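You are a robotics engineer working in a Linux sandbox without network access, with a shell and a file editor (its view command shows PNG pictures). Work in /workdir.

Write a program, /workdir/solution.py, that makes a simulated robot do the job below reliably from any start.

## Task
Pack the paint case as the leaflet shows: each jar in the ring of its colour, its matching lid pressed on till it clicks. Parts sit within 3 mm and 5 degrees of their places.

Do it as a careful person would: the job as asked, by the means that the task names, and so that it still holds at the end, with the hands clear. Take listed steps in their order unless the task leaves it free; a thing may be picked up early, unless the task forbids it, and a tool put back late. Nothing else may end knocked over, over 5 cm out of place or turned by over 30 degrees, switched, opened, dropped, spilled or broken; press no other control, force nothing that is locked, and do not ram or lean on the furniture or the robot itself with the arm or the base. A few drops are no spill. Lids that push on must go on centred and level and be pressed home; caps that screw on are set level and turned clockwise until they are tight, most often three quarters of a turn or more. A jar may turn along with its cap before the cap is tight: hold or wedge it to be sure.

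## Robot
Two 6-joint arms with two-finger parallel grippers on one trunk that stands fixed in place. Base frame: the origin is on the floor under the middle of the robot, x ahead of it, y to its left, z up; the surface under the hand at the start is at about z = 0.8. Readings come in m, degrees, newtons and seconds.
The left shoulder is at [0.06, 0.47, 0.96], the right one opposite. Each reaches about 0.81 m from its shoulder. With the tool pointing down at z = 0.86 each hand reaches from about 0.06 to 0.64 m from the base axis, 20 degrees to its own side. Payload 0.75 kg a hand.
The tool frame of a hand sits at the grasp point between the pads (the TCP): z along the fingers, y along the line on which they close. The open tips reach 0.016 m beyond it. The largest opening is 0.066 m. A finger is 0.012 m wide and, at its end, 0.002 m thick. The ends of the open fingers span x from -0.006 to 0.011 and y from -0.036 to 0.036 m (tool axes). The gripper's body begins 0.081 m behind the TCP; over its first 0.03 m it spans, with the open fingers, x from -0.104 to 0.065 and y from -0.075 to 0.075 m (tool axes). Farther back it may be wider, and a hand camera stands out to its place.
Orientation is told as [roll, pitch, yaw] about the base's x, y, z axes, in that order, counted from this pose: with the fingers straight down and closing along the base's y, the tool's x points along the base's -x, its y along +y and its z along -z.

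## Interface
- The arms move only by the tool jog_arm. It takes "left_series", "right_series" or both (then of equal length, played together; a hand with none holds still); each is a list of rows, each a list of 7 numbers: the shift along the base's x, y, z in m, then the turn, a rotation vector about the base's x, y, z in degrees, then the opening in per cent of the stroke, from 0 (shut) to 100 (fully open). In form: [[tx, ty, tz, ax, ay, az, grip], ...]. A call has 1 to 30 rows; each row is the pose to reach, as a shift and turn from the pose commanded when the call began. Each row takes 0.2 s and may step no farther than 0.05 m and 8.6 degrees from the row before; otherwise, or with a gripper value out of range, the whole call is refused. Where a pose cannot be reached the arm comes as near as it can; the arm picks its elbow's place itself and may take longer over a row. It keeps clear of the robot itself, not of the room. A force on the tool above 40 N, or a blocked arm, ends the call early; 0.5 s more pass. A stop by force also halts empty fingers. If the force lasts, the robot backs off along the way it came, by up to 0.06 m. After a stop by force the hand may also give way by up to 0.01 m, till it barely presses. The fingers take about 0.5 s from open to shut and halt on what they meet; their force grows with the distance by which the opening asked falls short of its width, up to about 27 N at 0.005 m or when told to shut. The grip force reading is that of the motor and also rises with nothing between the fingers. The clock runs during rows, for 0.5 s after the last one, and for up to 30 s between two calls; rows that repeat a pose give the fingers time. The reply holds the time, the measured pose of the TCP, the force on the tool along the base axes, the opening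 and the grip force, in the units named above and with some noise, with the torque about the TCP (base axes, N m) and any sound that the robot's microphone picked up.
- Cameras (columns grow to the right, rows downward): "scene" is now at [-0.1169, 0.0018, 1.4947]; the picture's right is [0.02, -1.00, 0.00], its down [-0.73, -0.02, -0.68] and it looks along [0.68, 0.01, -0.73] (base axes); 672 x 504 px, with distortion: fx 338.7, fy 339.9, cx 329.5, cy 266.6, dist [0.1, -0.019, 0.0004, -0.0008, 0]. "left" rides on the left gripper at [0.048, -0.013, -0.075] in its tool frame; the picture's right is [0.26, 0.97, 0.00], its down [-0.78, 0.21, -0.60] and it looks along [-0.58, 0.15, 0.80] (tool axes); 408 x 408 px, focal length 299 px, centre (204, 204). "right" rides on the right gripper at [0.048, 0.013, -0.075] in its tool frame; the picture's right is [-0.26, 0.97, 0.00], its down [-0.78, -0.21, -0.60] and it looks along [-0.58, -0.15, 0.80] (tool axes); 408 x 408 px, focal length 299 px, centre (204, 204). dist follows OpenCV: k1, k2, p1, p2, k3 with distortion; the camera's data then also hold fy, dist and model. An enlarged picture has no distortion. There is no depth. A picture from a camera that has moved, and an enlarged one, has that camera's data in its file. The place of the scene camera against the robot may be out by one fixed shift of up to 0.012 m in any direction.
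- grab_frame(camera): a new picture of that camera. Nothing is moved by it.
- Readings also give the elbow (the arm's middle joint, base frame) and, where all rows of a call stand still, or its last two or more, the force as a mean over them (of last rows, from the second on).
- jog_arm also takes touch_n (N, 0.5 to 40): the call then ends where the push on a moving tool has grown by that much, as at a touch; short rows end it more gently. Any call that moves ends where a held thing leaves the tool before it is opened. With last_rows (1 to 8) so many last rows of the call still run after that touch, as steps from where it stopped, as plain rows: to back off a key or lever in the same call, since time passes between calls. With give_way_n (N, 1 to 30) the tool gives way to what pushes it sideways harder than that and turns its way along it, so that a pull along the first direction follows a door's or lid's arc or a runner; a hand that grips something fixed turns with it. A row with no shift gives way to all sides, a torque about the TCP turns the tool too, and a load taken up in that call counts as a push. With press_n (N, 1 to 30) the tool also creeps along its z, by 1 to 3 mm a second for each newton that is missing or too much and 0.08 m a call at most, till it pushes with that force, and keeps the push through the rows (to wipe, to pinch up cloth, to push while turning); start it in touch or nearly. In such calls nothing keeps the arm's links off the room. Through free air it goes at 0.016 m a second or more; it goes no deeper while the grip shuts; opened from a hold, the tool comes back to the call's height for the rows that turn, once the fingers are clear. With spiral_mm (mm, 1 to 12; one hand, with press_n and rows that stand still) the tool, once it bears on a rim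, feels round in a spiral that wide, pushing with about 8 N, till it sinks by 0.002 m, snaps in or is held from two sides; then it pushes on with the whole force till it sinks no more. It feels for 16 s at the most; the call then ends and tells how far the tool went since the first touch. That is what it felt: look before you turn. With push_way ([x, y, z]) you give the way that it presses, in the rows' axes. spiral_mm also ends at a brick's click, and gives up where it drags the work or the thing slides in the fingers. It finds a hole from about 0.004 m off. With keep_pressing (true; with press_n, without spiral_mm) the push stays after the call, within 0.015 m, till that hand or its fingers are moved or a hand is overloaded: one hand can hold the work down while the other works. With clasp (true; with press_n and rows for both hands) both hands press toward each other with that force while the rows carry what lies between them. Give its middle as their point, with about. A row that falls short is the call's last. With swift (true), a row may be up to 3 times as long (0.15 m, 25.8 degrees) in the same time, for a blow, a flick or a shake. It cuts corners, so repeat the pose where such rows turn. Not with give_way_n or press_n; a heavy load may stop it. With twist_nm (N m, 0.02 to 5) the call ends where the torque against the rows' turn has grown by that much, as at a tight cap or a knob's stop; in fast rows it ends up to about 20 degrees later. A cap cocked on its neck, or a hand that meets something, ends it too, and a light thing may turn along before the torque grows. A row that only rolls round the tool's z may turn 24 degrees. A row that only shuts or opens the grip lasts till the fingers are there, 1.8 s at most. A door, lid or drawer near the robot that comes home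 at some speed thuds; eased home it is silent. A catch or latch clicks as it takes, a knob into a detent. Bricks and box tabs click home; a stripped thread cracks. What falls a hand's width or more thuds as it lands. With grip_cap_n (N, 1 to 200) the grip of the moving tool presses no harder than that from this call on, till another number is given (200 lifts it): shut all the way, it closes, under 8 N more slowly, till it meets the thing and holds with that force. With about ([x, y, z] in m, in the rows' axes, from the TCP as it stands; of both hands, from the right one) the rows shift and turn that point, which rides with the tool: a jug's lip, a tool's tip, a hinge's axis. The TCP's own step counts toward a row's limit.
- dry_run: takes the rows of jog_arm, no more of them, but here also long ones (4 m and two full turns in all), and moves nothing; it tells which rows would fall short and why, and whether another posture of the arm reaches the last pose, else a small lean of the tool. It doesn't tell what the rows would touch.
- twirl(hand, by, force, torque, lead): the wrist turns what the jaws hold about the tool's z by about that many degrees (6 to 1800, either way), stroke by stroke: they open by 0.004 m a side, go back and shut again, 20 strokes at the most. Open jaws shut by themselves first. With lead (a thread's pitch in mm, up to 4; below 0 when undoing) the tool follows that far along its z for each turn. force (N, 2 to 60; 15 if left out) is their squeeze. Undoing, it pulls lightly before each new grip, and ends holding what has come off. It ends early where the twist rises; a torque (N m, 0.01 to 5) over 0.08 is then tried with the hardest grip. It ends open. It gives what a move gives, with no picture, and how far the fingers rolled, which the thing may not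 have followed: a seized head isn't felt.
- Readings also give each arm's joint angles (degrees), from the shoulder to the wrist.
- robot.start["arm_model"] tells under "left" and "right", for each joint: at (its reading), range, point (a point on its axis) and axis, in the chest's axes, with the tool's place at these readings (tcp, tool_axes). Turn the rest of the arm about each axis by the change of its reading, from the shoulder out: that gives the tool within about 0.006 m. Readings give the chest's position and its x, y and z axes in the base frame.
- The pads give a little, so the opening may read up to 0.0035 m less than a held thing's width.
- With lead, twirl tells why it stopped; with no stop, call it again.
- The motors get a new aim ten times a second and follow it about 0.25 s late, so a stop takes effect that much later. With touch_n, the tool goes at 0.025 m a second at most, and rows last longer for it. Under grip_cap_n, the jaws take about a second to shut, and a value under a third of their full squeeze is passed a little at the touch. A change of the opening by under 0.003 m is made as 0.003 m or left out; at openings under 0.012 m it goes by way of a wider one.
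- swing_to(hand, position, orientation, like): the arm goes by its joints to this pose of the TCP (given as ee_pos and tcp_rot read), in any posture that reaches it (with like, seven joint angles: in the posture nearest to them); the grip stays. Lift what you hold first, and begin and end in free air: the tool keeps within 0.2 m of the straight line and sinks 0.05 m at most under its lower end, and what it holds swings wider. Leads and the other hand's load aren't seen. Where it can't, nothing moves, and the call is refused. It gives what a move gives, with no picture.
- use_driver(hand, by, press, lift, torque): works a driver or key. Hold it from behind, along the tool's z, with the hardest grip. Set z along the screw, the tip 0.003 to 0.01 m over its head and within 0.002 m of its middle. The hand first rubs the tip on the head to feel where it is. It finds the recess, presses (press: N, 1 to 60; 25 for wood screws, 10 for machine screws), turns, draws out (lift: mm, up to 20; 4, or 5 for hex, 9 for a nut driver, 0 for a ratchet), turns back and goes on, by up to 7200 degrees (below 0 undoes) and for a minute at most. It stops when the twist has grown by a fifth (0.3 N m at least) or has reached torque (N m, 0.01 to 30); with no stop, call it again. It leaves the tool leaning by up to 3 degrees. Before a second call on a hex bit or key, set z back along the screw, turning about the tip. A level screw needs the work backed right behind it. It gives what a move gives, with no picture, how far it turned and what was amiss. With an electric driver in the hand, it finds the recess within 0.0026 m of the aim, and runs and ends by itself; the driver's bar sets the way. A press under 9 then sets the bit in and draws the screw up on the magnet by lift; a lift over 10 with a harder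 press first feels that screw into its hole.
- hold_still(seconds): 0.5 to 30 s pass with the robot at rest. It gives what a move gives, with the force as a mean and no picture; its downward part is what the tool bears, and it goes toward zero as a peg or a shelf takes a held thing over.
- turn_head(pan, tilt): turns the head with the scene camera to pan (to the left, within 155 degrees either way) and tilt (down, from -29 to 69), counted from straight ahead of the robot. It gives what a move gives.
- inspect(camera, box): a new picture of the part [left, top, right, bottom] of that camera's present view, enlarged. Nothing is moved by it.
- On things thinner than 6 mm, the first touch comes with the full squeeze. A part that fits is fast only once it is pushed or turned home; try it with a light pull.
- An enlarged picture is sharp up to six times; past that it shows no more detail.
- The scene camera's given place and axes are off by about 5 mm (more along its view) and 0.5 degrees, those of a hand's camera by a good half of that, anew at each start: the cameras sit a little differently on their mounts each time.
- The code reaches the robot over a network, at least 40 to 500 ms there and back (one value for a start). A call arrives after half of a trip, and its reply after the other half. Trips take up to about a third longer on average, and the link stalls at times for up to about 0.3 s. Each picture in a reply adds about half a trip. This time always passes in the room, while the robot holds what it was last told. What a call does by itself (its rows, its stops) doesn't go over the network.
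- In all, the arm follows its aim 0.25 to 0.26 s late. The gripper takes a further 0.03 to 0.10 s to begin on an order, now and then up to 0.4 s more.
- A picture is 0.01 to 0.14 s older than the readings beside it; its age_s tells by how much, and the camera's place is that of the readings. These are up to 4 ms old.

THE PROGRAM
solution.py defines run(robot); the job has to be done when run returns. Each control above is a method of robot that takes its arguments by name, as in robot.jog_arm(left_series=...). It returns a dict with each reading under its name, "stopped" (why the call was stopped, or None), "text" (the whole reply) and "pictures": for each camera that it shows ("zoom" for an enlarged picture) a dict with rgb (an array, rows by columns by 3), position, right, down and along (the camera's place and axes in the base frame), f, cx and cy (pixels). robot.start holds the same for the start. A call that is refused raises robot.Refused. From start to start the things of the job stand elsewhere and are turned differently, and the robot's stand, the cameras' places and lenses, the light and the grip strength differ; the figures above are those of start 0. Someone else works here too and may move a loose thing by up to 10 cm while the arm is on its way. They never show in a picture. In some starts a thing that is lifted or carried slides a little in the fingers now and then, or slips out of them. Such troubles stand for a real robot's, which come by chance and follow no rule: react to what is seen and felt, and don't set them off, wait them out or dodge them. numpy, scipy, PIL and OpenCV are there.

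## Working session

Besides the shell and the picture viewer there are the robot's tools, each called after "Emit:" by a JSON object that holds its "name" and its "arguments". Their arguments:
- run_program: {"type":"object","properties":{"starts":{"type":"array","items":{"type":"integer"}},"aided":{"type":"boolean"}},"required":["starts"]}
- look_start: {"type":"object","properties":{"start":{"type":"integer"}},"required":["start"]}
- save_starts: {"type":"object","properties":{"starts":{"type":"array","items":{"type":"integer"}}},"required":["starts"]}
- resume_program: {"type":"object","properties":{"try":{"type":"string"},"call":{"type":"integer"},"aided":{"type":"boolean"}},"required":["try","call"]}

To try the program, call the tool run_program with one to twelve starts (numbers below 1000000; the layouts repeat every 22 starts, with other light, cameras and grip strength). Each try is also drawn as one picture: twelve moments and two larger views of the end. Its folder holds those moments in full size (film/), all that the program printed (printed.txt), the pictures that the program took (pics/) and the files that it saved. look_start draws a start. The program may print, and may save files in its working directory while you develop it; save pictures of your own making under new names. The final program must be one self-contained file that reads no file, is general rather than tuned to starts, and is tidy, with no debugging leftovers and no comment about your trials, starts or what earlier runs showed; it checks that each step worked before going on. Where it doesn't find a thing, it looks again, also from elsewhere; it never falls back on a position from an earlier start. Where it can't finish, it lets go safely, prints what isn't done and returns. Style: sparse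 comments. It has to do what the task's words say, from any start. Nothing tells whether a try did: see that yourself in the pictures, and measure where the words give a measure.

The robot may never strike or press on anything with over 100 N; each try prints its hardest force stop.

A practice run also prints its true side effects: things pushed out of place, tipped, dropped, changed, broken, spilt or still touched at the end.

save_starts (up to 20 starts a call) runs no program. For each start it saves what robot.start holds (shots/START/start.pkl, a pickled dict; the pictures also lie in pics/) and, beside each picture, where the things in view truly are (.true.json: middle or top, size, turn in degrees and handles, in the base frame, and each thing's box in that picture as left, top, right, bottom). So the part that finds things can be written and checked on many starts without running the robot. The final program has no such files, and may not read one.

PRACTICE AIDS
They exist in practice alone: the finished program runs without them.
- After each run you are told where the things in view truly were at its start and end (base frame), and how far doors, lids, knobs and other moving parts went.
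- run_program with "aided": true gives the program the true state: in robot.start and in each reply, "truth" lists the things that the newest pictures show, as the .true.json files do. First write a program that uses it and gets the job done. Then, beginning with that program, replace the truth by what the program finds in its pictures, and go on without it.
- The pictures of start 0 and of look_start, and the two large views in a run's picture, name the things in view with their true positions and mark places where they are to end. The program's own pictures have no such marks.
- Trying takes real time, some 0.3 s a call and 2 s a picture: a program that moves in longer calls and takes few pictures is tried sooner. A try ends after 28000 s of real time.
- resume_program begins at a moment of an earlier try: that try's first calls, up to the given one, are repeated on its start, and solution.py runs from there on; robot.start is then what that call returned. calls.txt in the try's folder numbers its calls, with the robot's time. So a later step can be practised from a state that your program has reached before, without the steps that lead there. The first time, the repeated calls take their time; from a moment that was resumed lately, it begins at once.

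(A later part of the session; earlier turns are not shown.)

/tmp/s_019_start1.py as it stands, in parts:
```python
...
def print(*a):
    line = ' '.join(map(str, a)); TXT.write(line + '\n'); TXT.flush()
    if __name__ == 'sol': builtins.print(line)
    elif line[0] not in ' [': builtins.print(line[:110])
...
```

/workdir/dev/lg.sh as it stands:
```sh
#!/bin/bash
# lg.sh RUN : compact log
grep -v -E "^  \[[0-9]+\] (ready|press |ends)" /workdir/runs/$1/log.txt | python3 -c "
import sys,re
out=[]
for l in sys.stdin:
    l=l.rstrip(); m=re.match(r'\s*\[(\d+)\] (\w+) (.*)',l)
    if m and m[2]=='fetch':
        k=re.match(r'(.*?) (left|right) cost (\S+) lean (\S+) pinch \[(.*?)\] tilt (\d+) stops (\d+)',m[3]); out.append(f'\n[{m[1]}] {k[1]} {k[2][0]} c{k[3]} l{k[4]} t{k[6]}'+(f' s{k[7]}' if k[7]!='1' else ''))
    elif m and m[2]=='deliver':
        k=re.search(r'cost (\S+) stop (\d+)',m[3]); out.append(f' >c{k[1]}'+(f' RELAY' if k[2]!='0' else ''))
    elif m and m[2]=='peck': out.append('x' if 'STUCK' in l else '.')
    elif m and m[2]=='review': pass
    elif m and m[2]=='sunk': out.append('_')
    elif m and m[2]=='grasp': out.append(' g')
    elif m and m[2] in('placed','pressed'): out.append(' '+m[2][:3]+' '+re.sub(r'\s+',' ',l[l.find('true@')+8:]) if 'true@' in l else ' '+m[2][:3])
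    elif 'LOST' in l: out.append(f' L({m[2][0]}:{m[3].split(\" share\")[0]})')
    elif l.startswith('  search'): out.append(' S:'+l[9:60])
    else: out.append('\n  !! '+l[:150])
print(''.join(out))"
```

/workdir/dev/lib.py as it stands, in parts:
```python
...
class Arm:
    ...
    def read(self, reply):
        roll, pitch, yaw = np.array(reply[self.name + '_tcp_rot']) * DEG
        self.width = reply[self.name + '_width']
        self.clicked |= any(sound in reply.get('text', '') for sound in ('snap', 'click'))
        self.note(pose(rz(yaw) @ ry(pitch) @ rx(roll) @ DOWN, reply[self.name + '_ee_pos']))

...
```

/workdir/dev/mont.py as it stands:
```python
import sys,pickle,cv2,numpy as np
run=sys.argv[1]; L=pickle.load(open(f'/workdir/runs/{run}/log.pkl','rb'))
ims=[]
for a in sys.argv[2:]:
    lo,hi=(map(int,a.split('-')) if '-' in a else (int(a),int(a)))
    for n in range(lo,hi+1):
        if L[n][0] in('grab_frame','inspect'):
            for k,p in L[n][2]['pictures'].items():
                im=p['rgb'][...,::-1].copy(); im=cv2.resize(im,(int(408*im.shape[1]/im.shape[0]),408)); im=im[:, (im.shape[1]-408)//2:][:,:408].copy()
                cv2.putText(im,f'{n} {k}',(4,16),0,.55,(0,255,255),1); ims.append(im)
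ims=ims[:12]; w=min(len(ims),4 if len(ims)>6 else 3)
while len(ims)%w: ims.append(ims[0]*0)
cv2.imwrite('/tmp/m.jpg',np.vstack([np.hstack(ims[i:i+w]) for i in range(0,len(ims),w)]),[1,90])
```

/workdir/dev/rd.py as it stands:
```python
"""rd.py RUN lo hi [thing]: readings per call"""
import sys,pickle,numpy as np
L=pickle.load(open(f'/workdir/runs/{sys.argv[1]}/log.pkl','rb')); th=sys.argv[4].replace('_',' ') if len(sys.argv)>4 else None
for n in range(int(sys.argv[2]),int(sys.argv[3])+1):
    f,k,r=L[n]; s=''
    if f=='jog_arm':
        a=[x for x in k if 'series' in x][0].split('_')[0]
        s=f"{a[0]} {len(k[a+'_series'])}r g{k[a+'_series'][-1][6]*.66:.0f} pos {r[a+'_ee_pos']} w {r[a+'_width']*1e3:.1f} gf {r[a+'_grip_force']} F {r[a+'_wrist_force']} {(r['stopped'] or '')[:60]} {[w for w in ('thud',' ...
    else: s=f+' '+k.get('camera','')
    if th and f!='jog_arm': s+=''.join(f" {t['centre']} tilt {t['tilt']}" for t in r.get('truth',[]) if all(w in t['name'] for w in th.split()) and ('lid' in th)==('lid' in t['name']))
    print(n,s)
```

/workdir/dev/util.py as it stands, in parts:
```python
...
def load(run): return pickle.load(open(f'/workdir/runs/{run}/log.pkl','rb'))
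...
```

```bash
cd /workdir && dev/lg.sh 024_start5 | cut -c1-230 | head -60; echo; dev/lg.sh 024_start20 | cut -c1-260 | head -14
```

```text
 S:l red jar [(0.63, 16, (532, 549)), (0.63, 16, (532, S:l white lid [(0.69, 8, (322, 545)), (0.67, 17, (323 S:l black lid [(0.59, 19, (391, 552)), (0.59, 18, (39
[28] pale divider r c2.1 l16 t2 g >c0.3._ pla [ 0.54 -0.22 -0. ] tilt 0 S:r dark divider [(0.64, 25, (513, -227)), (0.64, 1, 
[59] dark divider r c0.2 l8 t1 g >c0.2..._ pla [ 0.32 -1.17 -0. ] tilt 0
[90] muller r c0.8 l24 t1 g >c0.3.__ pla  [ 1.82 -1.14 -0. ] tilt 0
[118] bottle r c0.3 l16 t1 g >c0.1xx.___ pla  [ 2.11 -0.63 -0.1 ] tilt 0
[162] cup r c0.3 l16 t0 g
  !! the right arm was stopped: stopped in row 10 (right hand): the held thing left the tool; the commanded pose is now the measured one S:s cup [(0.34, 60, (320, -318)), (0.31, 102, (359, - S:s cup [(0.34, 60, (320, -318)), (0.34
  !! the cup was not found S:s cup [(0.31, 102, (360, -190)), (0.29, 102, (326,  S:s cup [(0.31, 102, (360, -190)), (0.29, 102, (326,  S:r cup [(0.17, 59, (425, -208)), (0.17, 59, (424, -2 S:r cup [(0.32, 103, (325, -191)), (0.29,
  !! the cup was not found S:s cup [(0.3, 102, (326, -190)), (0.28, 60, (449, -3 S:s cup [(0.3, 102, (326, -190)), (0.28, 60, (449, -3 S:r cup [(0.27, 95, (450, -161)), (0.17, 90, (328, -1 S:r cup [(0.16, 61, (424, -206)), (0.14, 
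  !! the cup was not found S:s cup [(0.31, 60, (450, -316)), (0.31, 60, (449, -3 S:s cup [(0.3, 60, (449, -317)), (0.28, 60, (449, -31
[283] soap r c0.0 l0 t1 g >c0.1._____ pla  [ 2.14 2. -0. ] tilt 0
[326] soap r c0.0 l0 t0 g >c0.0x._ pla  [ 0.36 -0.19 -0. ] tilt 0
[361] bottle r c0.3 l16 t0 g >c0.1.__ pla  [ 2.11 -0.63 -0.1 ] tilt 0
[390] red jar l c0.2 l16 t16 g >c0.1._ pla  [ 0.55 0.82 -0. ] tilt 0
[416] yellow jar l c0.1 l8 t0 g >c0.0x._ pla  [ 0.24 0.72 -0. ] tilt 0
[444] black jar l c0.0 l0 t1 g >c0.0._ pla  [ 0.38 -0.56 0. ] tilt 0
[468] blue jar l c0.0 l0 t1 g >c0.0._ pla  [ 0.96 0.45 -0. ] tilt 0
[492] white jar l c0.0 l0 t1 g >c0.0._ pla  [ 0.14 -1.36 0. ] tilt 0
[516] green jar l c0.0 l0 t0 g >c0.0._ pla  [-0.34 0.25 -0. ] tilt 0
[540] red lid l c0.8 l16 t1 g >c0.1. pla  [ 0.24 0.54 -0.3 ] tilt 0
[565] yellow lid l c0.4 l8 t5 g >c0.0. pla  [ 0.35 -0.3 1.7 ] tilt 0 pre  [ 0.35 -0.3 -0.3 ] tilt 0
[605] black lid l c0.8 l8 t18 g >c0.0. pla
[630] blue lid l c0.2 l0 t4 g >c0.0. pla
[654] green lid l c0.2 l0 t1 g >c0.0. pla pre
[702] white lid l c1000.6 l0 t12 s31
  !! the white lid is out of reach S:s cup [(0.3, 102, (392, -190)), (0.29, 102, (470, - S:s white lid [(0.59, 19, (321, 541)), (0.5, 49, (452 S:s cup [(0.3, 102, (392, -189)), (0.29, 102, (470, - S:l white lid [(0.15, 48, (270, 6
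[716] white lid l c0.9 l16 t18 g >c0.2. pla  [-0.83 -0.67 1.7 ] tilt 0 pre  [ 0.16 -0.57 -0.3 ] tilt 0
[771] pale divider l c16.0 l32 t9 g L(l:pale divider) >c13.3
  !! the left arm was stopped: stopped in row 4 (left hand): the force on the tool passed its limit at 40 N (the readings are from after the stop); the com >c13.3 L(l:case) L(s:case)
  !! the case is not where it was L(s:case) S:s cup [(0.32, 60, (374, -316)), (0.31, 60, (451, -3 S:s cup [(0.32, 60, (374, -316)), (0.32, 60, (374, -3 >c1001.6 L(l:case) L(l:pale divider)
  !! the pale divider is caught on the way down >c1001.6 L(l:pale divider) L(s:pale divider)
  !! the pale divider is caught on the way down >c1001.6 L(l:case) L(s:pale divider)
  !! the pale divider is caught on the way down >c16.1 L(l:case) L(l:case)x L(l:case). L(l:case) L(l:case). L(l:case) L(l:case)x L(l:case)x L(l:case)x L(l:case). L(l:case) L(l:pale divider) L(s:case) L(s:pale divider)
  !! the case is not where it was L(s:case) S:s cup [(0.37, 62, (298, -292)), (0.3, 99, (305, -16 S:s cup [(0.37, 62, (298, -292)), (0.37, 62, (298, -2 >c1001.5
  !! the pale divider is caught on the way down
  !! the pale divider is caught on the way down L(l:pale divider) L(s:pale divider)
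  !! the pale divider is caught on the way down L(l:pale divider) L(s:pale divider)
  !! the pale divider is caught on the way down
  !! Not done: pale divider, cup
  !! END calls 904 t=1802 clock=1535

 S:l yellow lid [(0.85, 5, (305, 201)), (0.84, 7, (306
[24] pale divider r c0.1 l8 t0 g >c0.0._ pla [ 0.02 0.38 -0. ] tilt 0
[52] dark divider r c0.1 l0 t1 g >c0.0..._ pla [-0.41 0.76 -0. ] tilt 0
[83] muller r c0.0 l0 t1 L(r:muller)
  !! the muller is not where it was L(s:cup) S:s muller [(0.15, 49, (335, -596)), (-0.14, 57, (354 S:s cup [(0.68, 89, (276, -503)), (0.34, 94, (219, -5 S:s muller [(0.15, 49, (334, -596)), (0.1, 52, (368,  S:r muller [(-0.06, 58, (366, -591)), (-0.14, 58, (36
  !! the muller was not found S:s muller [(0.12, 53, (341, -587)), (0.1, 58, (334,  S:s muller [(0.12, 53, (341, -587)), (0.1, 58, (334,  S:r muller [(-0.14, 50, (374, -603)), (-0.16, 66, (37 S:r muller [(-0.02, 20, (350, -540)), (-0.04, 90, (37 S:r muller [(-
  !! the muller was not found S:s muller [(0.11, 51, (365, -576)), (0.11, 50, (341, S:s muller [(0.11, 51, (365, -576)), (0.11, 50, (341, S:r muller [(-0.07, 59, (365, -590)), (-0.14, 57, (36 S:r muller [] S:r muller [(-0.02, 20, (405, -418)), (-0.04, 90, (43 
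  !! the muller was not found S:s muller [(0.14, 50, (334, -597)), (0.09, 53, (366, S:s muller [(0.14, 50, (334, -597)), (0.09, 53, (366,
[193] bottle r c0.0 l0 t0 g >c0.0._ pla  [-0.34 0.85 -0.1 ] tilt 0 S:r cup [(0.62, 90, (278, -509)), (0.61, 90, (278, -5
[230] cup r c7.3 l100 t90 s46 g >c6.0 RELAY_
[251] cup r c2.9 l48 t91 g >c1.2.__ pla  [-0.62 -1.08 0.5 ] tilt 0
[281] soap r c0.0 l0 t3 g >c0.2._ pla  [ 0.41 -0.18 0. ] tilt 0 L(r:pale divider)
[313] yellow jar l c0.3 l16 t0 g >c0.2._ pla  [-0.45 0.09 -0. ] tilt 0
[337] white jar l c0.1 l8 t0 g >c0.0._ pla  [-0.44 1.11 -0. ] tilt 0
```

View /workdir/runs/024_start5/film.png

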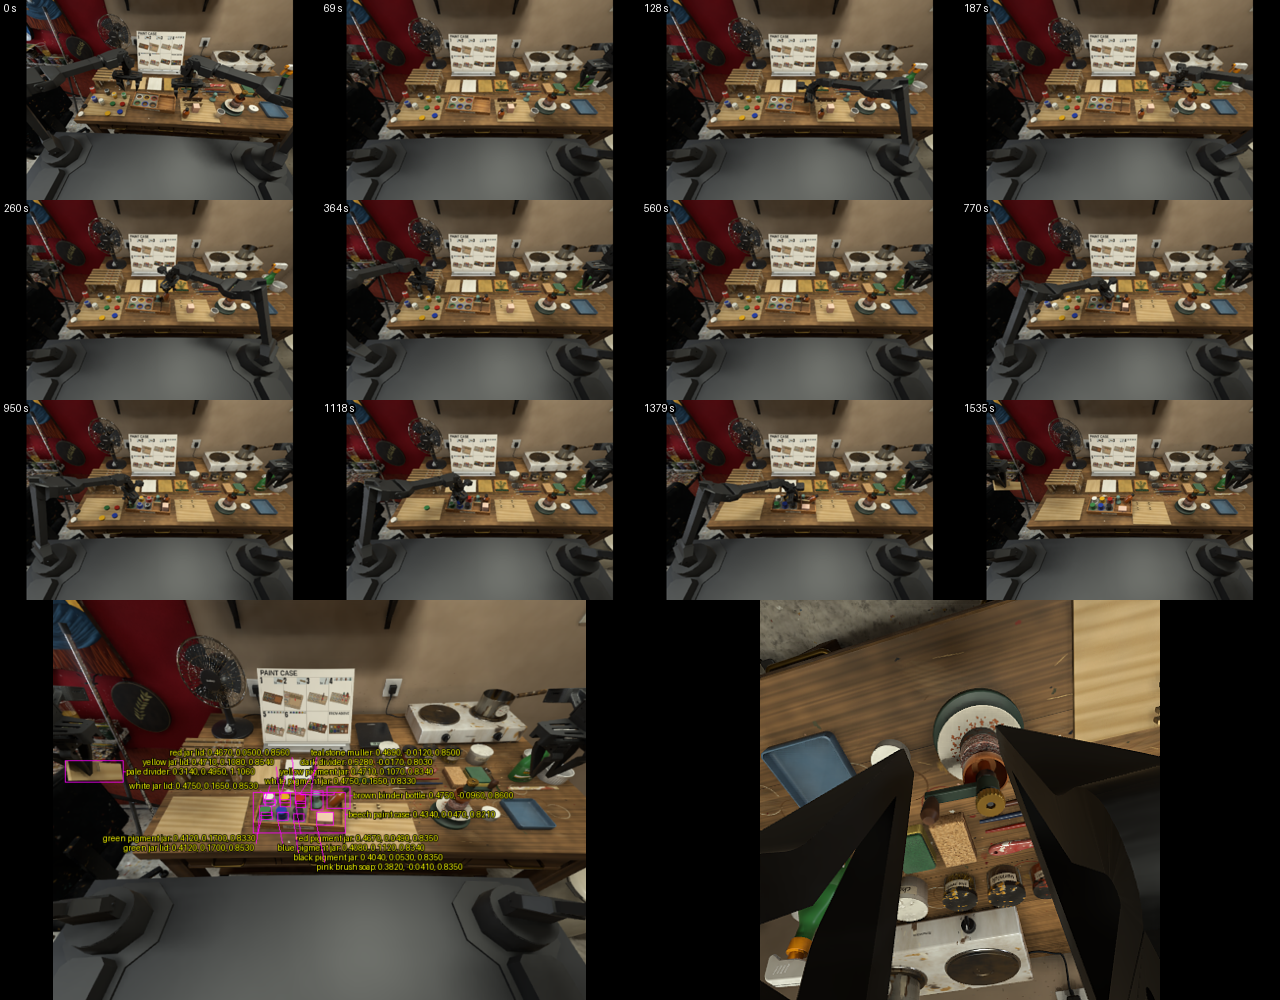

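```bash
cd /workdir && sed -n '/^\[52\] fetch/,/^\[193\]/p' runs/024_start20/log.txt | head -24 | cut -c1-170; cd dev; python3 rd.py 024_start20 78 92 muller 2>&1 | cut -c1-170; python3 rd.py 024_start20 78 100 cup 2>&1 | grep -v " r " | cut -c1-170; cd ..; python3 dev/mont.py 024_start20 83 85 | tail -1
```

```text
[52] fetch dark divider right cost 0.1 lean 0 pinch [-33.   0.  28.] tilt 1 stops 1 t=275 clock=116
  [59] grasp dark divider [-0.48  0.21 -1.78 -0.25  0.36  0.05] lean 12 z 0.8084
  [62] deliver dark divider cost 0.0 stop 0 w 4.9 
  [69] ready dark divider [-0.02 -0.71 43.99  0.14  0.11  0.41] lean 0
  [70] peck dark divider 40 ok [-0.36  0.22 36.26 -0.06  0.21  0.11]
  [72] peck dark divider 26 ok [-0.16  0.37 23.35  0.03  0.02  0.01]
  [74] ends dark divider [-3.59 -2.81] [ 0.09  0.53 22.8   0.31  0.02 -0.13]
  [75] peck dark divider 20 ok [-0.26 -0.48 16.37  0.11  0.02 -0.03]
  [77] ends dark divider [-3.02 -4.64] [-0.26 -0.73 16.17 -0.67 -0.04 -0.22]
  [80] sunk dark divider [-0.18  0.44  0.05  0.51  0.04  0.08] true@80 [-0.41  0.76 -0.  ] tilt 0
  [83] placed dark divider [-0.54  0.18  0.09 -0.5   0.28  0.32] true@83 [-0.41  0.76 -0.  ] tilt 0
[83] fetch muller right cost 0.0 lean 0 pinch [ 0.  0. 58.] tilt 1 stops 1 t=319 clock=156
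   [85] right muller share 0.04 paint 0.00 d [-0.21  0.49  0.03] [-0.11  0.04 -0.  ] mah 0.3 LOST [34.68 36.15 41.09  0.35  0.36  0.38  0.41  0.47  0.52]
the muller is not where it was
   [94] scene cup share 0.04 paint 0.54 d [-0.04  0.04  0.07] [ 0.    0.01 -0.  ] mah 0.1 LOST [ 30.5   36.13 100.3    0.01   0.32   0.44   0.4    0.54   0.72]
  search s muller [(0.15, 49, (335, -596)), (-0.14, 57, (354, -592)), (-0.15, 58, (352, -593))]
  search s cup [(0.68, 89, (276, -503)), (0.34, 94, (219, -501)), (0.33, 81, (164, -531))]
  search s muller [(0.15, 49, (334, -596)), (0.1, 52, (368, -576)), (0.1, 51, (344, -593))]
  search r muller [(-0.06, 58, (366, -591)), (-0.14, 58, (367, -602)), (-0.32, 0, (385, -607))]
  search r muller [(-0.02, 20, (345, -538)), (-0.04, 90, (386, -575)), (-0.04, 90, (323, -539))]
  search r muller [(-0.02, 20, (400, -420)), (-0.04, 90, (425, -473)), (-0.04, 90, (389, -410))]
  search r muller [(0.0, 37, (353, -596)), (-0.1, 39, (348, -581)), (-0.22, 57, (304, -607))]
  search r muller [(0.08, 96, (532, -300)), (0.08, 45, (547, -344)), (0.05, 96, (532, -295))]
  search l muller []
78 r 6r g0 pos [0.3249, -0.2014, 0.8496] w 4.9 gf 28.7 F [1.8, 1.6, 5.8]  
79 r 2r g0 pos [0.3246, -0.2014, 0.8467] w 4.9 gf 28.8 F [0.7, 1.3, 7.9]  
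80 r 2r g0 pos [0.3251, -0.2013, 0.8457] w 4.9 gf 29.5 F [1.1, 0.2, 11.2]  
81 r 2r g14 pos [0.3242, -0.2019, 0.8427] w 15.0 gf 0.0 F [1.6, 1.6, 5.0]  
82 r 9r g14 pos [0.3248, -0.2007, 0.8926] w 15.0 gf 0.1 F [0.4, 1.2, -7.3]  
83 grab_frame right [0.468, -0.399, 0.018] tilt 99
84 r 14r g40 pos [0.2968, -0.4457, 0.9361] w 41.0 gf 0.1 F [9.4, 1.1, -1.0]  
85 grab_frame right [0.468, -0.399, 0.018] tilt 99
86 r 9r g40 pos [0.2928, -0.5038, 1.1163] w 41.0 gf 0.1 F [1.2, 0.7, -6.1]  
87 inspect scene [0.468, -0.399, 0.018] tilt 99
88 inspect scene [0.468, -0.399, 0.018] tilt 99
89 inspect scene [0.468, -0.399, 0.018] tilt 99
90 inspect scene [0.468, -0.399, 0.018] tilt 99
91 inspect scene [0.468, -0.399, 0.018] tilt 99
92 inspect scene [0.468, -0.399, 0.018] tilt 99
83 grab_frame right [0.246, -0.509, 0.822] tilt 89
85 grab_frame right [0.246, -0.509, 0.822] tilt 89
87 inspect scene [0.246, -0.509, 0.822] tilt 89
88 inspect scene [0.246, -0.509, 0.822] tilt 89
89 inspect scene [0.246, -0.509, 0.822] tilt 89
90 inspect scene [0.246, -0.509, 0.822] tilt 89
91 inspect scene [0.246, -0.509, 0.822] tilt 89
92 inspect scene [0.246, -0.509, 0.822] tilt 89
93 inspect scene [0.246, -0.509, 0.822] tilt 89
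94 inspect scene [0.246, -0.509, 0.822] tilt 89
96 grab_frame right [0.246, -0.509, 0.822] tilt 89
98 grab_frame right [0.246, -0.509, 0.822] tilt 89
100 grab_frame right [0.246, -0.509, 0.822] tilt 89
```

View /workdir/runs/024_start20/film.png

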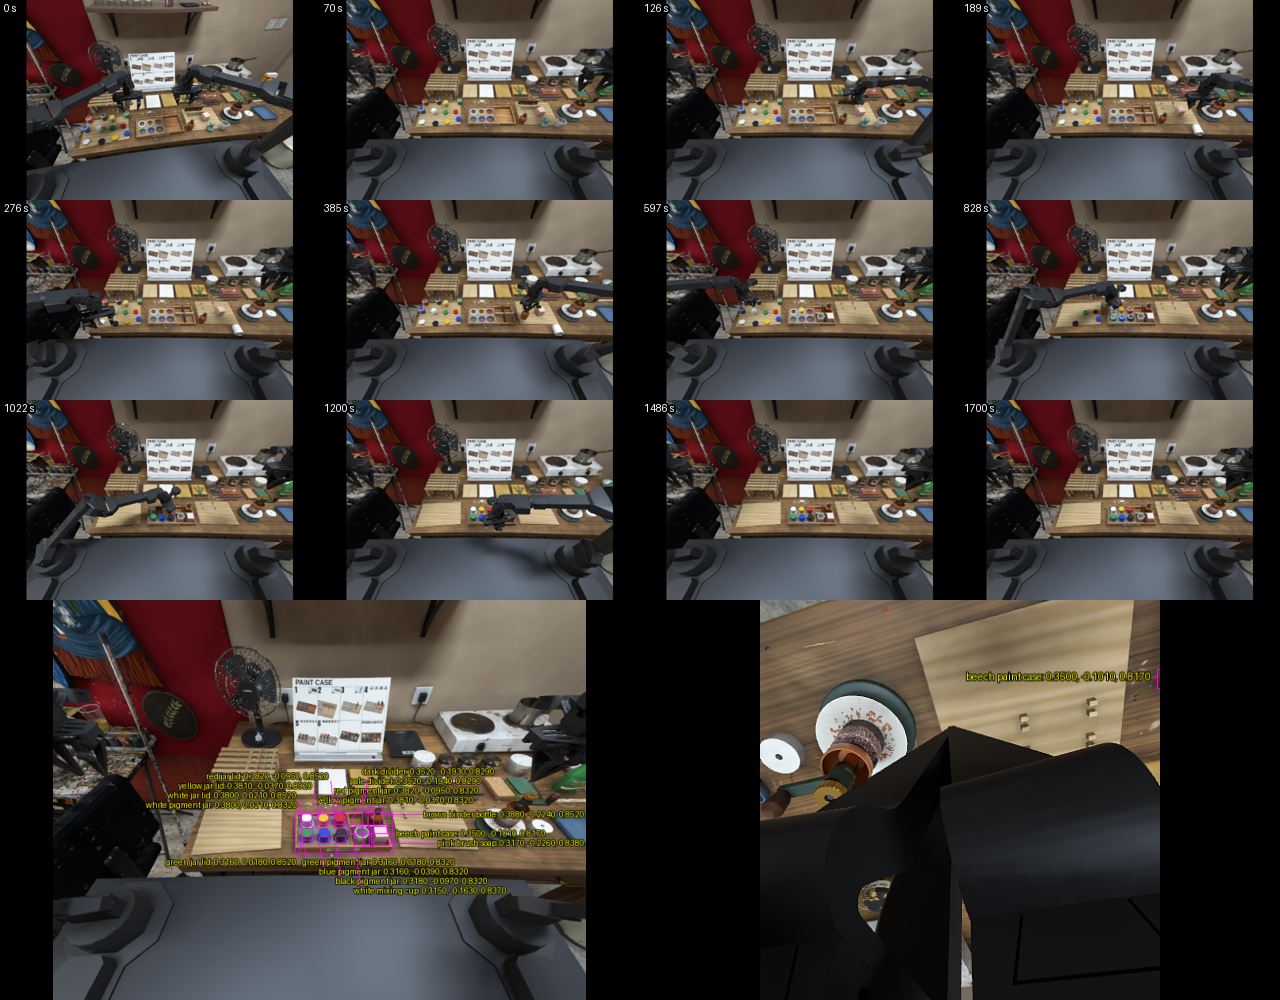

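```bash
cd /workdir/dev; python3 - <<'E'
import pickle,numpy as np
L=pickle.load(open('/workdir/runs/024_start20/log.pkl','rb'))
for i,(n,k,r) in enumerate(L[:84]):
    if i<18: continue
    s=''
    for t in r.get('truth',[]):
        if any(w in t['name'] for w in('muller','cup')): s+=f" {t['name'][-6:]} {t['centre']} {t['tilt']}"
    if n=='jog_arm': print(i,list(k)[0][0],len(list(k.values())[0]),r['right_ee_pos'],r['right_tcp_rot'],r['right_wrist_force'],[x for x in r['text'].split('\n') if 'sound' in x or 'thud' in x],s)
    else: print(i,n,s)
E
```

```text
18 r 22 [0.2364, -0.0782, 0.958] [-1.4, 0.4, 15.3] [-5.2, -10.7, -1.8] []  muller [0.287, -0.443, 0.844] 0 ng cup [0.286, -0.533, 0.836] 0
19 grab_frame  muller [0.287, -0.443, 0.844] 0 ng cup [0.286, -0.533, 0.836] 0
20 r 11 [0.269, -0.1708, 0.9707] [1.5, 2.0, 57.6] [7.4, 10.9, 0.9] []  muller [0.287, -0.443, 0.844] 0 ng cup [0.286, -0.533, 0.836] 0
21 grab_frame  muller [0.287, -0.443, 0.844] 0 ng cup [0.286, -0.533, 0.836] 0
22 r 16 [0.2917, -0.5052, 1.1207] [-0.3, 2.0, -2.3] [1.6, 0.6, -5.6] []  muller [0.287, -0.443, 0.844] 0 ng cup [0.286, -0.533, 0.836] 0
23 l 16 [0.2916, -0.5055, 1.1217] [-0.3, 1.9, -2.3] [2.5, 0.5, -4.2] []  muller [0.287, -0.443, 0.844] 0 ng cup [0.286, -0.533, 0.836] 0
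24 grab_frame  muller [0.287, -0.443, 0.844] 0 ng cup [0.286, -0.533, 0.836] 0
25 l 15 [0.2916, -0.5055, 1.1227] [-0.3, 1.8, -2.3] [3.2, 1.1, -2.5] []  muller [0.287, -0.443, 0.844] 0 ng cup [0.286, -0.533, 0.836] 0
26 r 19 [0.4124, -0.4108, 0.8999] [2.9, 8.4, 86.7] [1.9, 0.6, 5.4] []  muller [0.287, -0.443, 0.844] 0 ng cup [0.286, -0.533, 0.836] 0
27 grab_frame  muller [0.287, -0.443, 0.844] 0 ng cup [0.286, -0.533, 0.836] 0
28 r 3 [0.4189, -0.4129, 0.8735] [1.9, 9.2, 86.4] [2.3, 1.0, 5.1] []  muller [0.287, -0.443, 0.844] 0 ng cup [0.286, -0.533, 0.836] 0
29 grab_frame  muller [0.287, -0.443, 0.844] 0 ng cup [0.286, -0.533, 0.836] 0
30 r 2 [0.4191, -0.4126, 0.8639] [1.7, 8.9, 86.5] [1.6, 0.4, 4.1] []  muller [0.287, -0.443, 0.844] 0 ng cup [0.286, -0.533, 0.836] 0
31 r 3 [0.4185, -0.4145, 0.852] [1.7, 8.7, 86.4] [1.5, 1.1, 5.1] []  muller [0.287, -0.443, 0.844] 0 ng cup [0.286, -0.533, 0.836] 0
32 r 3 [0.418, -0.4161, 0.8464] [2.1, 9.2, 86.6] [1.1, 0.1, 5.1] []  muller [0.287, -0.443, 0.844] 0 ng cup [0.286, -0.533, 0.836] 0
33 r 2 [0.4182, -0.4162, 0.8462] [2.0, 9.2, 86.6] [4.2, 2.2, 7.6] []  muller [0.287, -0.443, 0.844] 0 ng cup [0.286, -0.533, 0.836] 0
34 r 10 [0.4188, -0.4151, 0.8911] [2.0, 8.8, 86.6] [-0.4, 0.7, -7.9] []  muller [0.287, -0.443, 0.844] 0 ng cup [0.286, -0.533, 0.836] 0
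35 grab_frame  muller [0.287, -0.443, 0.844] 0 ng cup [0.286, -0.533, 0.836] 0
36 r 15 [0.3556, -0.2212, 0.8868] [1.6, 10.6, 88.8] [1.3, 1.7, 4.4] []  muller [0.287, -0.443, 0.844] 0 ng cup [0.286, -0.533, 0.836] 0
37 grab_frame  muller [0.287, -0.443, 0.844] 0 ng cup [0.286, -0.533, 0.836] 0
38 inspect  muller [0.287, -0.443, 0.844] 0 ng cup [0.286, -0.533, 0.836] 0
39 r 7 [0.3552, -0.2203, 0.877] [1.4, 9.9, 88.9] [1.1, 1.2, 5.0] []  muller [0.287, -0.443, 0.844] 0 ng cup [0.286, -0.533, 0.836] 0
40 grab_frame  muller [0.287, -0.443, 0.844] 0 ng cup [0.286, -0.533, 0.836] 0
41 inspect  muller [0.287, -0.443, 0.844] 0 ng cup [0.286, -0.533, 0.836] 0
42 r 7 [0.3553, -0.2195, 0.8756] [1.4, 9.9, 89.4] [1.8, 0.3, 4.7] []  muller [0.287, -0.443, 0.844] 0 ng cup [0.286, -0.533, 0.836] 0
43 r 3 [0.3548, -0.2204, 0.8693] [1.7, 10.2, 89.2] [1.5, 0.9, 4.2] []  muller [0.287, -0.443, 0.844] 0 ng cup [0.286, -0.533, 0.836] 0
44 grab_frame  muller [0.287, -0.443, 0.844] 0 ng cup [0.286, -0.533, 0.836] 0
45 inspect  muller [0.287, -0.443, 0.844] 0 ng cup [0.286, -0.533, 0.836] 0
46 r 6 [0.3546, -0.2207, 0.8552] [1.6, 9.9, 89.3] [2.4, 0.6, 4.5] []  muller [0.287, -0.443, 0.844] 0 ng cup [0.286, -0.533, 0.836] 0
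47 r 3 [0.3547, -0.2207, 0.8506] [1.6, 9.8, 89.3] [1.2, 1.8, 4.3] []  muller [0.287, -0.443, 0.844] 0 ng cup [0.286, -0.533, 0.836] 0
48 r 2 [0.3548, -0.2208, 0.8479] [1.6, 9.8, 89.3] [0.7, 1.6, 5.8] []  muller [0.287, -0.443, 0.844] 0 ng cup [0.286, -0.533, 0.836] 0
49 r 2 [0.355, -0.2207, 0.8478] [1.4, 9.8, 89.1] [-1.0, -0.3, 13.3] []  muller [0.287, -0.443, 0.844] 0 ng cup [0.286, -0.533, 0.836] 0
50 r 2 [0.354, -0.2218, 0.843] [1.9, 10.3, 89.2] [-1.5, -0.8, 3.5] []  muller [0.287, -0.443, 0.844] 0 ng cup [0.286, -0.533, 0.836] 0
51 r 9 [0.3564, -0.2186, 0.8934] [1.4, 9.9, 88.9] [0.9, -0.1, -6.4] []  muller [0.287, -0.443, 0.844] 0 ng cup [0.286, -0.533, 0.836] 0
52 grab_frame  muller [0.287, -0.443, 0.844] 0 ng cup [0.286, -0.533, 0.836] 0
53 r 11 [0.4687, -0.4231, 0.9055] [2.2, -0.3, 86.7] [4.7, 0.8, -5.2] []  muller [0.287, -0.443, 0.844] 0 ng cup [0.286, -0.533, 0.836] 0
54 grab_frame  muller [0.287, -0.443, 0.844] 0 ng cup [0.286, -0.533, 0.836] 0
55 r 5 [0.4638, -0.4355, 0.8655] [-1.2, -9.3, 86.7] [2.3, -0.2, 4.7] []  muller [0.287, -0.443, 0.844] 0 ng cup [0.286, -0.533, 0.836] 0
56 grab_frame  muller [0.287, -0.443, 0.844] 0 ng cup [0.286, -0.533, 0.836] 0
57 r 3 [0.4647, -0.4257, 0.8646] [-10.1, 0.2, 86.8] [13.0, 0.6, -3.7] []  muller [0.287, -0.443, 0.844] 0 ng cup [0.286, -0.533, 0.836] 0
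58 r 3 [0.4642, -0.4262, 0.8492] [-10.0, 1.1, 86.6] [2.0, -0.2, 4.3] []  muller [0.287, -0.443, 0.844] 0 ng cup [0.286, -0.533, 0.836] 0
59 r 3 [0.4678, -0.4252, 0.8431] [-9.7, 0.8, 86.3] [-9.7, -1.6, 2.4] []  muller [0.287, -0.443, 0.844] 0 ng cup [0.286, -0.533, 0.836] 0
60 r 2 [0.4686, -0.425, 0.8432] [-9.9, 0.6, 86.2] [-5.5, -0.5, 2.2] []  muller [0.205, -0.443, 0.782] 165 ng cup [0.246, -0.513, 0.822] 88
61 r 10 [0.469, -0.4249, 0.8885] [-10.1, 0.5, 86.3] [-0.6, 0.6, -7.3] ['heard: thud']  muller [0.468, -0.399, 0.018] 99 ng cup [0.246, -0.509, 0.822] 89
62 grab_frame  muller [0.468, -0.399, 0.018] 99 ng cup [0.246, -0.509, 0.822] 89
63 r 25 [0.3267, -0.2039, 0.9005] [-4.8, 3.0, -1.5] [-0.1, -1.3, 2.9] []  muller [0.468, -0.399, 0.018] 99 ng cup [0.246, -0.509, 0.822] 89
64 grab_frame  muller [0.468, -0.399, 0.018] 99 ng cup [0.246, -0.509, 0.822] 89
65 inspect  muller [0.468, -0.399, 0.018] 99 ng cup [0.246, -0.509, 0.822] 89
66 r 7 [0.3248, -0.201, 0.8892] [-1.8, 2.1, -1.5] [1.7, 0.3, 4.5] []  muller [0.468, -0.399, 0.018] 99 ng cup [0.246, -0.509, 0.822] 89
67 grab_frame  muller [0.468, -0.399, 0.018] 99 ng cup [0.246, -0.509, 0.822] 89
68 inspect  muller [0.468, -0.399, 0.018] 99 ng cup [0.246, -0.509, 0.822] 89
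69 r 7 [0.3244, -0.2018, 0.8893] [-1.7, 1.5, -0.5] [0.4, 0.8, 5.6] []  muller [0.468, -0.399, 0.018] 99 ng cup [0.246, -0.509, 0.822] 89
70 r 3 [0.3254, -0.2013, 0.8817] [-1.6, 1.7, -0.8] [1.0, 2.0, 4.8] []  muller [0.468, -0.399, 0.018] 99 ng cup [0.246, -0.509, 0.822] 89
71 r 3 [0.3254, -0.2012, 0.8747] [-1.6, 1.7, -0.8] [1.3, 1.3, 4.7] []  muller [0.468, -0.399, 0.018] 99 ng cup [0.246, -0.509, 0.822] 89
72 r 3 [0.3255, -0.2013, 0.8688] [-1.8, 1.6, -0.9] [0.8, 1.0, 5.7] []  muller [0.468, -0.399, 0.018] 99 ng cup [0.246, -0.509, 0.822] 89
73 grab_frame  muller [0.468, -0.399, 0.018] 99 ng cup [0.246, -0.509, 0.822] 89
74 inspect  muller [0.468, -0.399, 0.018] 99 ng cup [0.246, -0.509, 0.822] 89
75 r 3 [0.3246, -0.201, 0.8625] [-1.8, 1.8, -0.8] [0.4, 0.8, 4.6] []  muller [0.468, -0.399, 0.018] 99 ng cup [0.246, -0.509, 0.822] 89
76 grab_frame  muller [0.468, -0.399, 0.018] 99 ng cup [0.246, -0.509, 0.822] 89
77 inspect  muller [0.468, -0.399, 0.018] 99 ng cup [0.246, -0.509, 0.822] 89
78 r 6 [0.3249, -0.2014, 0.8496] [-1.9, 0.9, -0.6] [1.8, 1.6, 5.8] []  muller [0.468, -0.399, 0.018] 99 ng cup [0.246, -0.509, 0.822] 89
79 r 2 [0.3246, -0.2014, 0.8467] [-1.9, 0.8, -0.6] [0.7, 1.3, 7.9] []  muller [0.468, -0.399, 0.018] 99 ng cup [0.246, -0.509, 0.822] 89
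80 r 2 [0.3251, -0.2013, 0.8457] [-1.7, 0.6, -0.5] [1.1, 0.2, 11.2] []  muller [0.468, -0.399, 0.018] 99 ng cup [0.246, -0.509, 0.822] 89
81 r 2 [0.3242, -0.2019, 0.8427] [-2.0, 0.8, -0.5] [1.6, 1.6, 5.0] []  muller [0.468, -0.399, 0.018] 99 ng cup [0.246, -0.509, 0.822] 89
82 r 9 [0.3248, -0.2007, 0.8926] [-1.6, 0.8, -0.6] [0.4, 1.2, -7.3] []  muller [0.468, -0.399, 0.018] 99 ng cup [0.246, -0.509, 0.822] 89
83 grab_frame  muller [0.468, -0.399, 0.018] 99 ng cup [0.246, -0.509, 0.822] 89
```

```bash
cd /workdir/dev; python3 - <<'E'
import pickle,numpy as np
L=pickle.load(open('/workdir/runs/024_start20/log.pkl','rb'))
for i in range(53,63):
    n,k,r=L[i]
    if n=='jog_arm':
        print(i,r['clock'],r['right_joint angles'],r['right_elbow'],r['right_wrist_force'],r['right_torque'],r['right_width'])
    for t in r.get('truth',[]):
        if any(w in t['name'] for w in('soap','dark','bottle','muller','cup')): print('     ',t['name'][-7:],t['centre'],t['yaw'],t['tilt'],end='')
    print()
print(L[60][2]['text'][:1500])
E
cd ..; ls runs/024_start20/film runs/024_start20/pics | head -30; python3 dev/mont.py 024_start20 54 56 62 | tail -1
```

```text
53 118.9 [6.2, 17.2, 0.0, 97.2, 0.7, 67.7, -80.8] [0.205, -0.454, 1.229] [4.7, 0.8, -5.2] [-0.13, 0.29, 0.02] 0.0179
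      divider [0.469, -0.395, 0.828] -91.0 0       muller [0.287, -0.443, 0.844] -106.0 0       bottle [0.308, -0.311, 0.851] 40.0 0      ing cup [0.286, -0.533, 0.836] 3.0 0      sh soap [0.371, -0.443, 0.837] -172.0 0
      divider [0.469, -0.395, 0.828] -91.0 0       muller [0.287, -0.443, 0.844] -106.0 0       bottle [0.308, -0.311, 0.851] 40.0 0      ing cup [0.286, -0.533, 0.836] 3.0 0      sh soap [0.371, -0.443, 0.837] -172.0 0
55 121.1 [0.3, 17.6, 0.0, 105.8, 11.2, 55.3, -92.7] [0.208, -0.4689, 1.228] [2.3, -0.2, 4.7] [-0.05, 0.26, 0.06] 0.0179
      divider [0.469, -0.395, 0.828] -91.0 0       muller [0.287, -0.443, 0.844] -106.0 0       bottle [0.308, -0.311, 0.851] 40.0 0      ing cup [0.286, -0.533, 0.836] 3.0 0      sh soap [0.371, -0.443, 0.837] -172.0 0
      divider [0.469, -0.395, 0.828] -91.0 0       muller [0.287, -0.443, 0.844] -106.0 0       bottle [0.308, -0.311, 0.851] 40.0 0      ing cup [0.286, -0.533, 0.836] 3.0 0      sh soap [0.371, -0.443, 0.837] -172.0 0
57 122.9 [7.3, 13.9, 0.0, 112.0, -3.0, 44.3, -77.6] [0.189, -0.4542, 1.237] [13.0, 0.6, -3.7] [0.02, 0.26, -0.03] 0.0179
      divider [0.469, -0.395, 0.828] -91.0 0       muller [0.287, -0.443, 0.844] -106.0 0       bottle [0.308, -0.311, 0.851] 40.0 0      ing cup [0.286, -0.533, 0.836] 3.0 0      sh soap [0.371, -0.443, 0.837] -172.0 0
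58 124.3 [7.6, 15.7, 0.0, 112.8, -4.5, 42.0, -76.0] [0.197, -0.452, 1.233] [2.0, -0.2, 4.3] [0.03, 0.31, -0.04] 0.0179
      divider [0.469, -0.395, 0.828] -91.0 0       muller [0.287, -0.443, 0.844] -106.0 0       bottle [0.308, -0.311, 0.851] 40.0 0      ing cup [0.286, -0.533, 0.836] 3.0 0      sh soap [0.371, -0.443, 0.837] -172.0 0
59 125.6 [7.6, 17.0, 0.0, 112.1, -4.1, 41.6, -75.9] [0.2039, -0.4509, 1.2291] [-9.7, -1.6, 2.4] [-0.13, 0.33, 0.03] 0.0179
      divider [0.469, -0.395, 0.828] -91.0 0       muller [0.287, -0.443, 0.844] -106.0 0       bottle [0.308, -0.311, 0.851] 40.0 0      ing cup [0.286, -0.533, 0.836] 3.0 0      sh soap [0.371, -0.443, 0.837] -172.0 0
60 126.9 [7.6, 17.1, 0.0, 112.0, -3.9, 41.4, -76.0] [0.2039, -0.4509, 1.2291] [-5.5, -0.5, 2.2] [-0.08, 0.22, 0.05] 0.0049
      divider [0.473, -0.395, 0.829] -91.0 12       muller [0.205, -0.443, 0.782] -82.0 165       bottle [0.312, -0.311, 0.851] 40.0 0      ing cup [0.246, -0.513, 0.822] 86.0 88      sh soap [0.375, -0.443, 0.837] -172.0 0
61 129.6 [7.5, 12.1, 0.0, 109.2, -3.3, 49.0, -76.9] [0.1801, -0.454, 1.2409] [-0.6, 0.6, -7.3] [-0.02, -0.34, 0.07] 0.0049
      divider [0.473, -0.395, 0.874] -91.0 12       muller [0.468, -0.399, 0.018] -75.0 99       bottle [0.312, -0.311, 0.851] 40.0 0      ing cup [0.246, -0.509, 0.822] 87.0 89      sh soap [0.375, -0.443, 0.837] -172.0 0
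      divider [0.473, -0.395, 0.874] -91.0 12       muller [0.468, -0.399, 0.018] -75.0 99       bottle [0.312, -0.311, 0.851] 40.0 0      ing cup [0.246, -0.509, 0.822] 87.0 89      sh soap [0.375, -0.443, 0.837] -172.0 0
clock: 126.9
left_ee_pos: [0.3036, 0.4939, 1.1277]
left_tcp_rot: [1.3, -1.7, -3.4]
left_wrist_force: [1.5, 0.1, 1.0]
left_mean force: [1.58, -0.2, -0.2]
left_torque: [-0.01, -0.04, 0.0]
left_width: 0.066
left_grip_force: 0.1
left_joint angles: [-4.8, -21.5, 0.0, 98.7, -1.0, 100.9, -8.4]
left_elbow: [0.006, 0.4649, 1.2611]
right_ee_pos: [0.4686, -0.425, 0.8432]
right_tcp_rot: [-9.9, 0.6, 86.2]
right_wrist_force: [-5.5, -0.5, 2.2]
right_mean force: [-5.52, -0.34, 2.73]
right_torque: [-0.08, 0.22, 0.05]
right_width: 0.0049
right_grip_force: 29.3
right_joint angles: [7.6, 17.1, 0.0, 112.0, -3.9, 41.4, -76.0]
right_elbow: [0.2039, -0.4509, 1.2291]
right joints allow a turn about the tool's z of: [250.0, -100.0]
chest position: [-0.0002, 0.0001, 0.96]
chest axes: [[1.0, 0.0, 0.0001], [0.0, 1.0, 0.0], [-0.0001, 0.0, 1.0]]
head pan, tilt: [0.0, 49.9]
runs/024_start20/film:
00_0s.png
01_70s.png
02_126s.png
03_189s.png
04_276s.png
05_385s.png
06_597s.png
07_828s.png
08_1022s.png
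09_1200s.png
10_1486s.png
11_1700s.png

runs/024_start20/pics:
000_left.json
000_left.png
000_right.json
000_right.png
000_scene.json
000_scene.png
005_scene.json
005_scene.png
006_zoom.json
006_zoom.png
007_zoom.json
007_zoom.png
008_zoom.json
008_zoom.png
009_zoom.json
```

View /tmp/m.jpg

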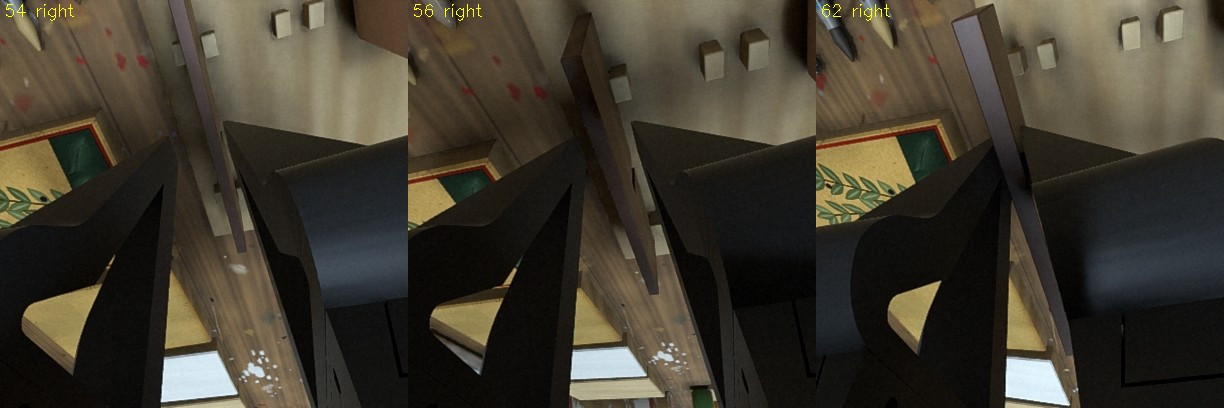

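```bash
cd /workdir/dev; cat > slips.py <<'E'
import pickle,sys,glob,re
for run in sys.argv[1:]:
    txt=open(f'{run}/log.txt').read()
    if 'left the tool' not in txt: continue
    L=pickle.load(open(f'{run}/log.pkl','rb'))
    fetch=[(int(a),b) for a,b in re.findall(r'\[(\d+)\] fetch (.*?) (?:left|right)',txt)]
    grasp=[int(a) for a in re.findall(r'\[(\d+)\] grasp',txt)]
    for i,(n,k,r) in enumerate(L):
        if r.get('stopped') and 'left the tool' in r['stopped']:
            name=[b for a,b in fetch if a<i][-1]; g=[a for a in grasp if a<i][-1]; h=list(k)[0].split('_')[0]
            def tr(j):
                for t in L[j][2].get('truth',[]):
                    if all(w in t['name'].replace('jar lid','lid') for w in name.split()): return t['centre'],t['tilt']
            print(run[8:],i,name,'call',i-g,r['stopped'][11:17],'of',len(list(k.values())[0]),'dz',round(r[h+'_ee_pos'][2]-L[g][2][h+'_ee_pos'][2],3),'before',tr(g),'last held',tr(i-1),'after',tr(min(i+10,len(L)-1)))
E
python3 slips.py ../runs/019_* ../runs/02[0-4]_*
```

```text
019_start1 566 green jar call 2 row 10 of 10 dz 0.039 before ([0.54, 0.269, 0.827], 17) last held ([0.54, 0.27, 0.827], 17) after ([0.541, 0.27, 0.827], 16)
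021_start4 496 white jar call 4 row 4  of 18 dz 0.066 before ([0.535, 0.335, 0.831], 0) last held ([0.536, 0.336, 0.873], 1) after ([0.532, 0.332, 0.831], 0)
022_start3 343 yellow jar call 4 row 6  of 30 dz 0.126 before ([0.525, 0.416, 0.826], 90) last held ([0.527, 0.414, 0.869], 90) after ([0.526, 0.403, 0.826], 90)
022_start3 374 yellow jar call 4 row 1  of 30 dz 0.048 before ([0.526, 0.403, 0.826], 90) last held ([0.532, 0.389, 0.835], 18) after ([0.532, 0.397, 0.831], 0)
022_start3 451 black jar call 2 row 10 of 10 dz 0.045 before ([0.506, 0.493, 0.826], 90) last held ([0.505, 0.493, 0.826], 90) after ([0.505, 0.5, 0.826], 90)
022_start4 348 black jar call 4 row 4  of 29 dz 0.102 before ([0.633, 0.325, 0.831], 0) last held ([0.634, 0.325, 0.872], 0) after ([0.682, 0.329, 0.818], 90)
023_start12 439 black jar call 2 row 10 of 10 dz 0.043 before ([0.445, 0.338, 0.831], 0) last held ([0.445, 0.338, 0.831], 0) after ([0.445, 0.338, 0.831], 0)
023_start12 512 green jar call 4 row 5  of 15 dz 0.077 before ([0.429, 0.235, 0.831], 0) last held ([0.429, 0.235, 0.873], 0) after ([0.402, 0.202, 0.826], 90)
023_start17 40 pale divider call 4 row 5  of 15 dz 0.088 before ([0.408, -0.227, 0.828], 0) last held ([0.407, -0.236, 0.852], 25) after ([0.4, -0.273, 0.828], 9)
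023_start17 235 soap call 4 row 5  of 20 dz 0.075 before ([0.344, -0.219, 0.837], 0) last held ([0.344, -0.22, 0.881], 0) after ([0.361, -0.229, 0.837], 0)
024_start12 152 bottle call 2 row 6  of 10 dz 0.023 before ([0.454, -0.154, 0.852], 0) last held ([0.454, -0.154, 0.852], 1) after ([0.453, -0.154, 0.852], 0)
024_start12 270 red jar call 4 row 1  of 30 dz 0.049 before ([0.454, 0.441, 0.831], 0) last held ([0.454, 0.441, 0.874], 0) after ([0.452, 0.447, 0.831], 10)
024_start14 102 muller call 4 row 5  of 18 dz 0.056 before ([0.458, -0.58, 0.844], 0) last held ([0.458, -0.58, 0.886], 0) after ([0.46, -0.582, 0.844], 0)
024_start5 171 cup call 2 row 10 of 10 dz 0.046 before ([0.356, -0.386, 0.836], 0) last held ([0.356, -0.386, 0.836], 0) after ([-0.506, -0.705, 0.022], 88)
```

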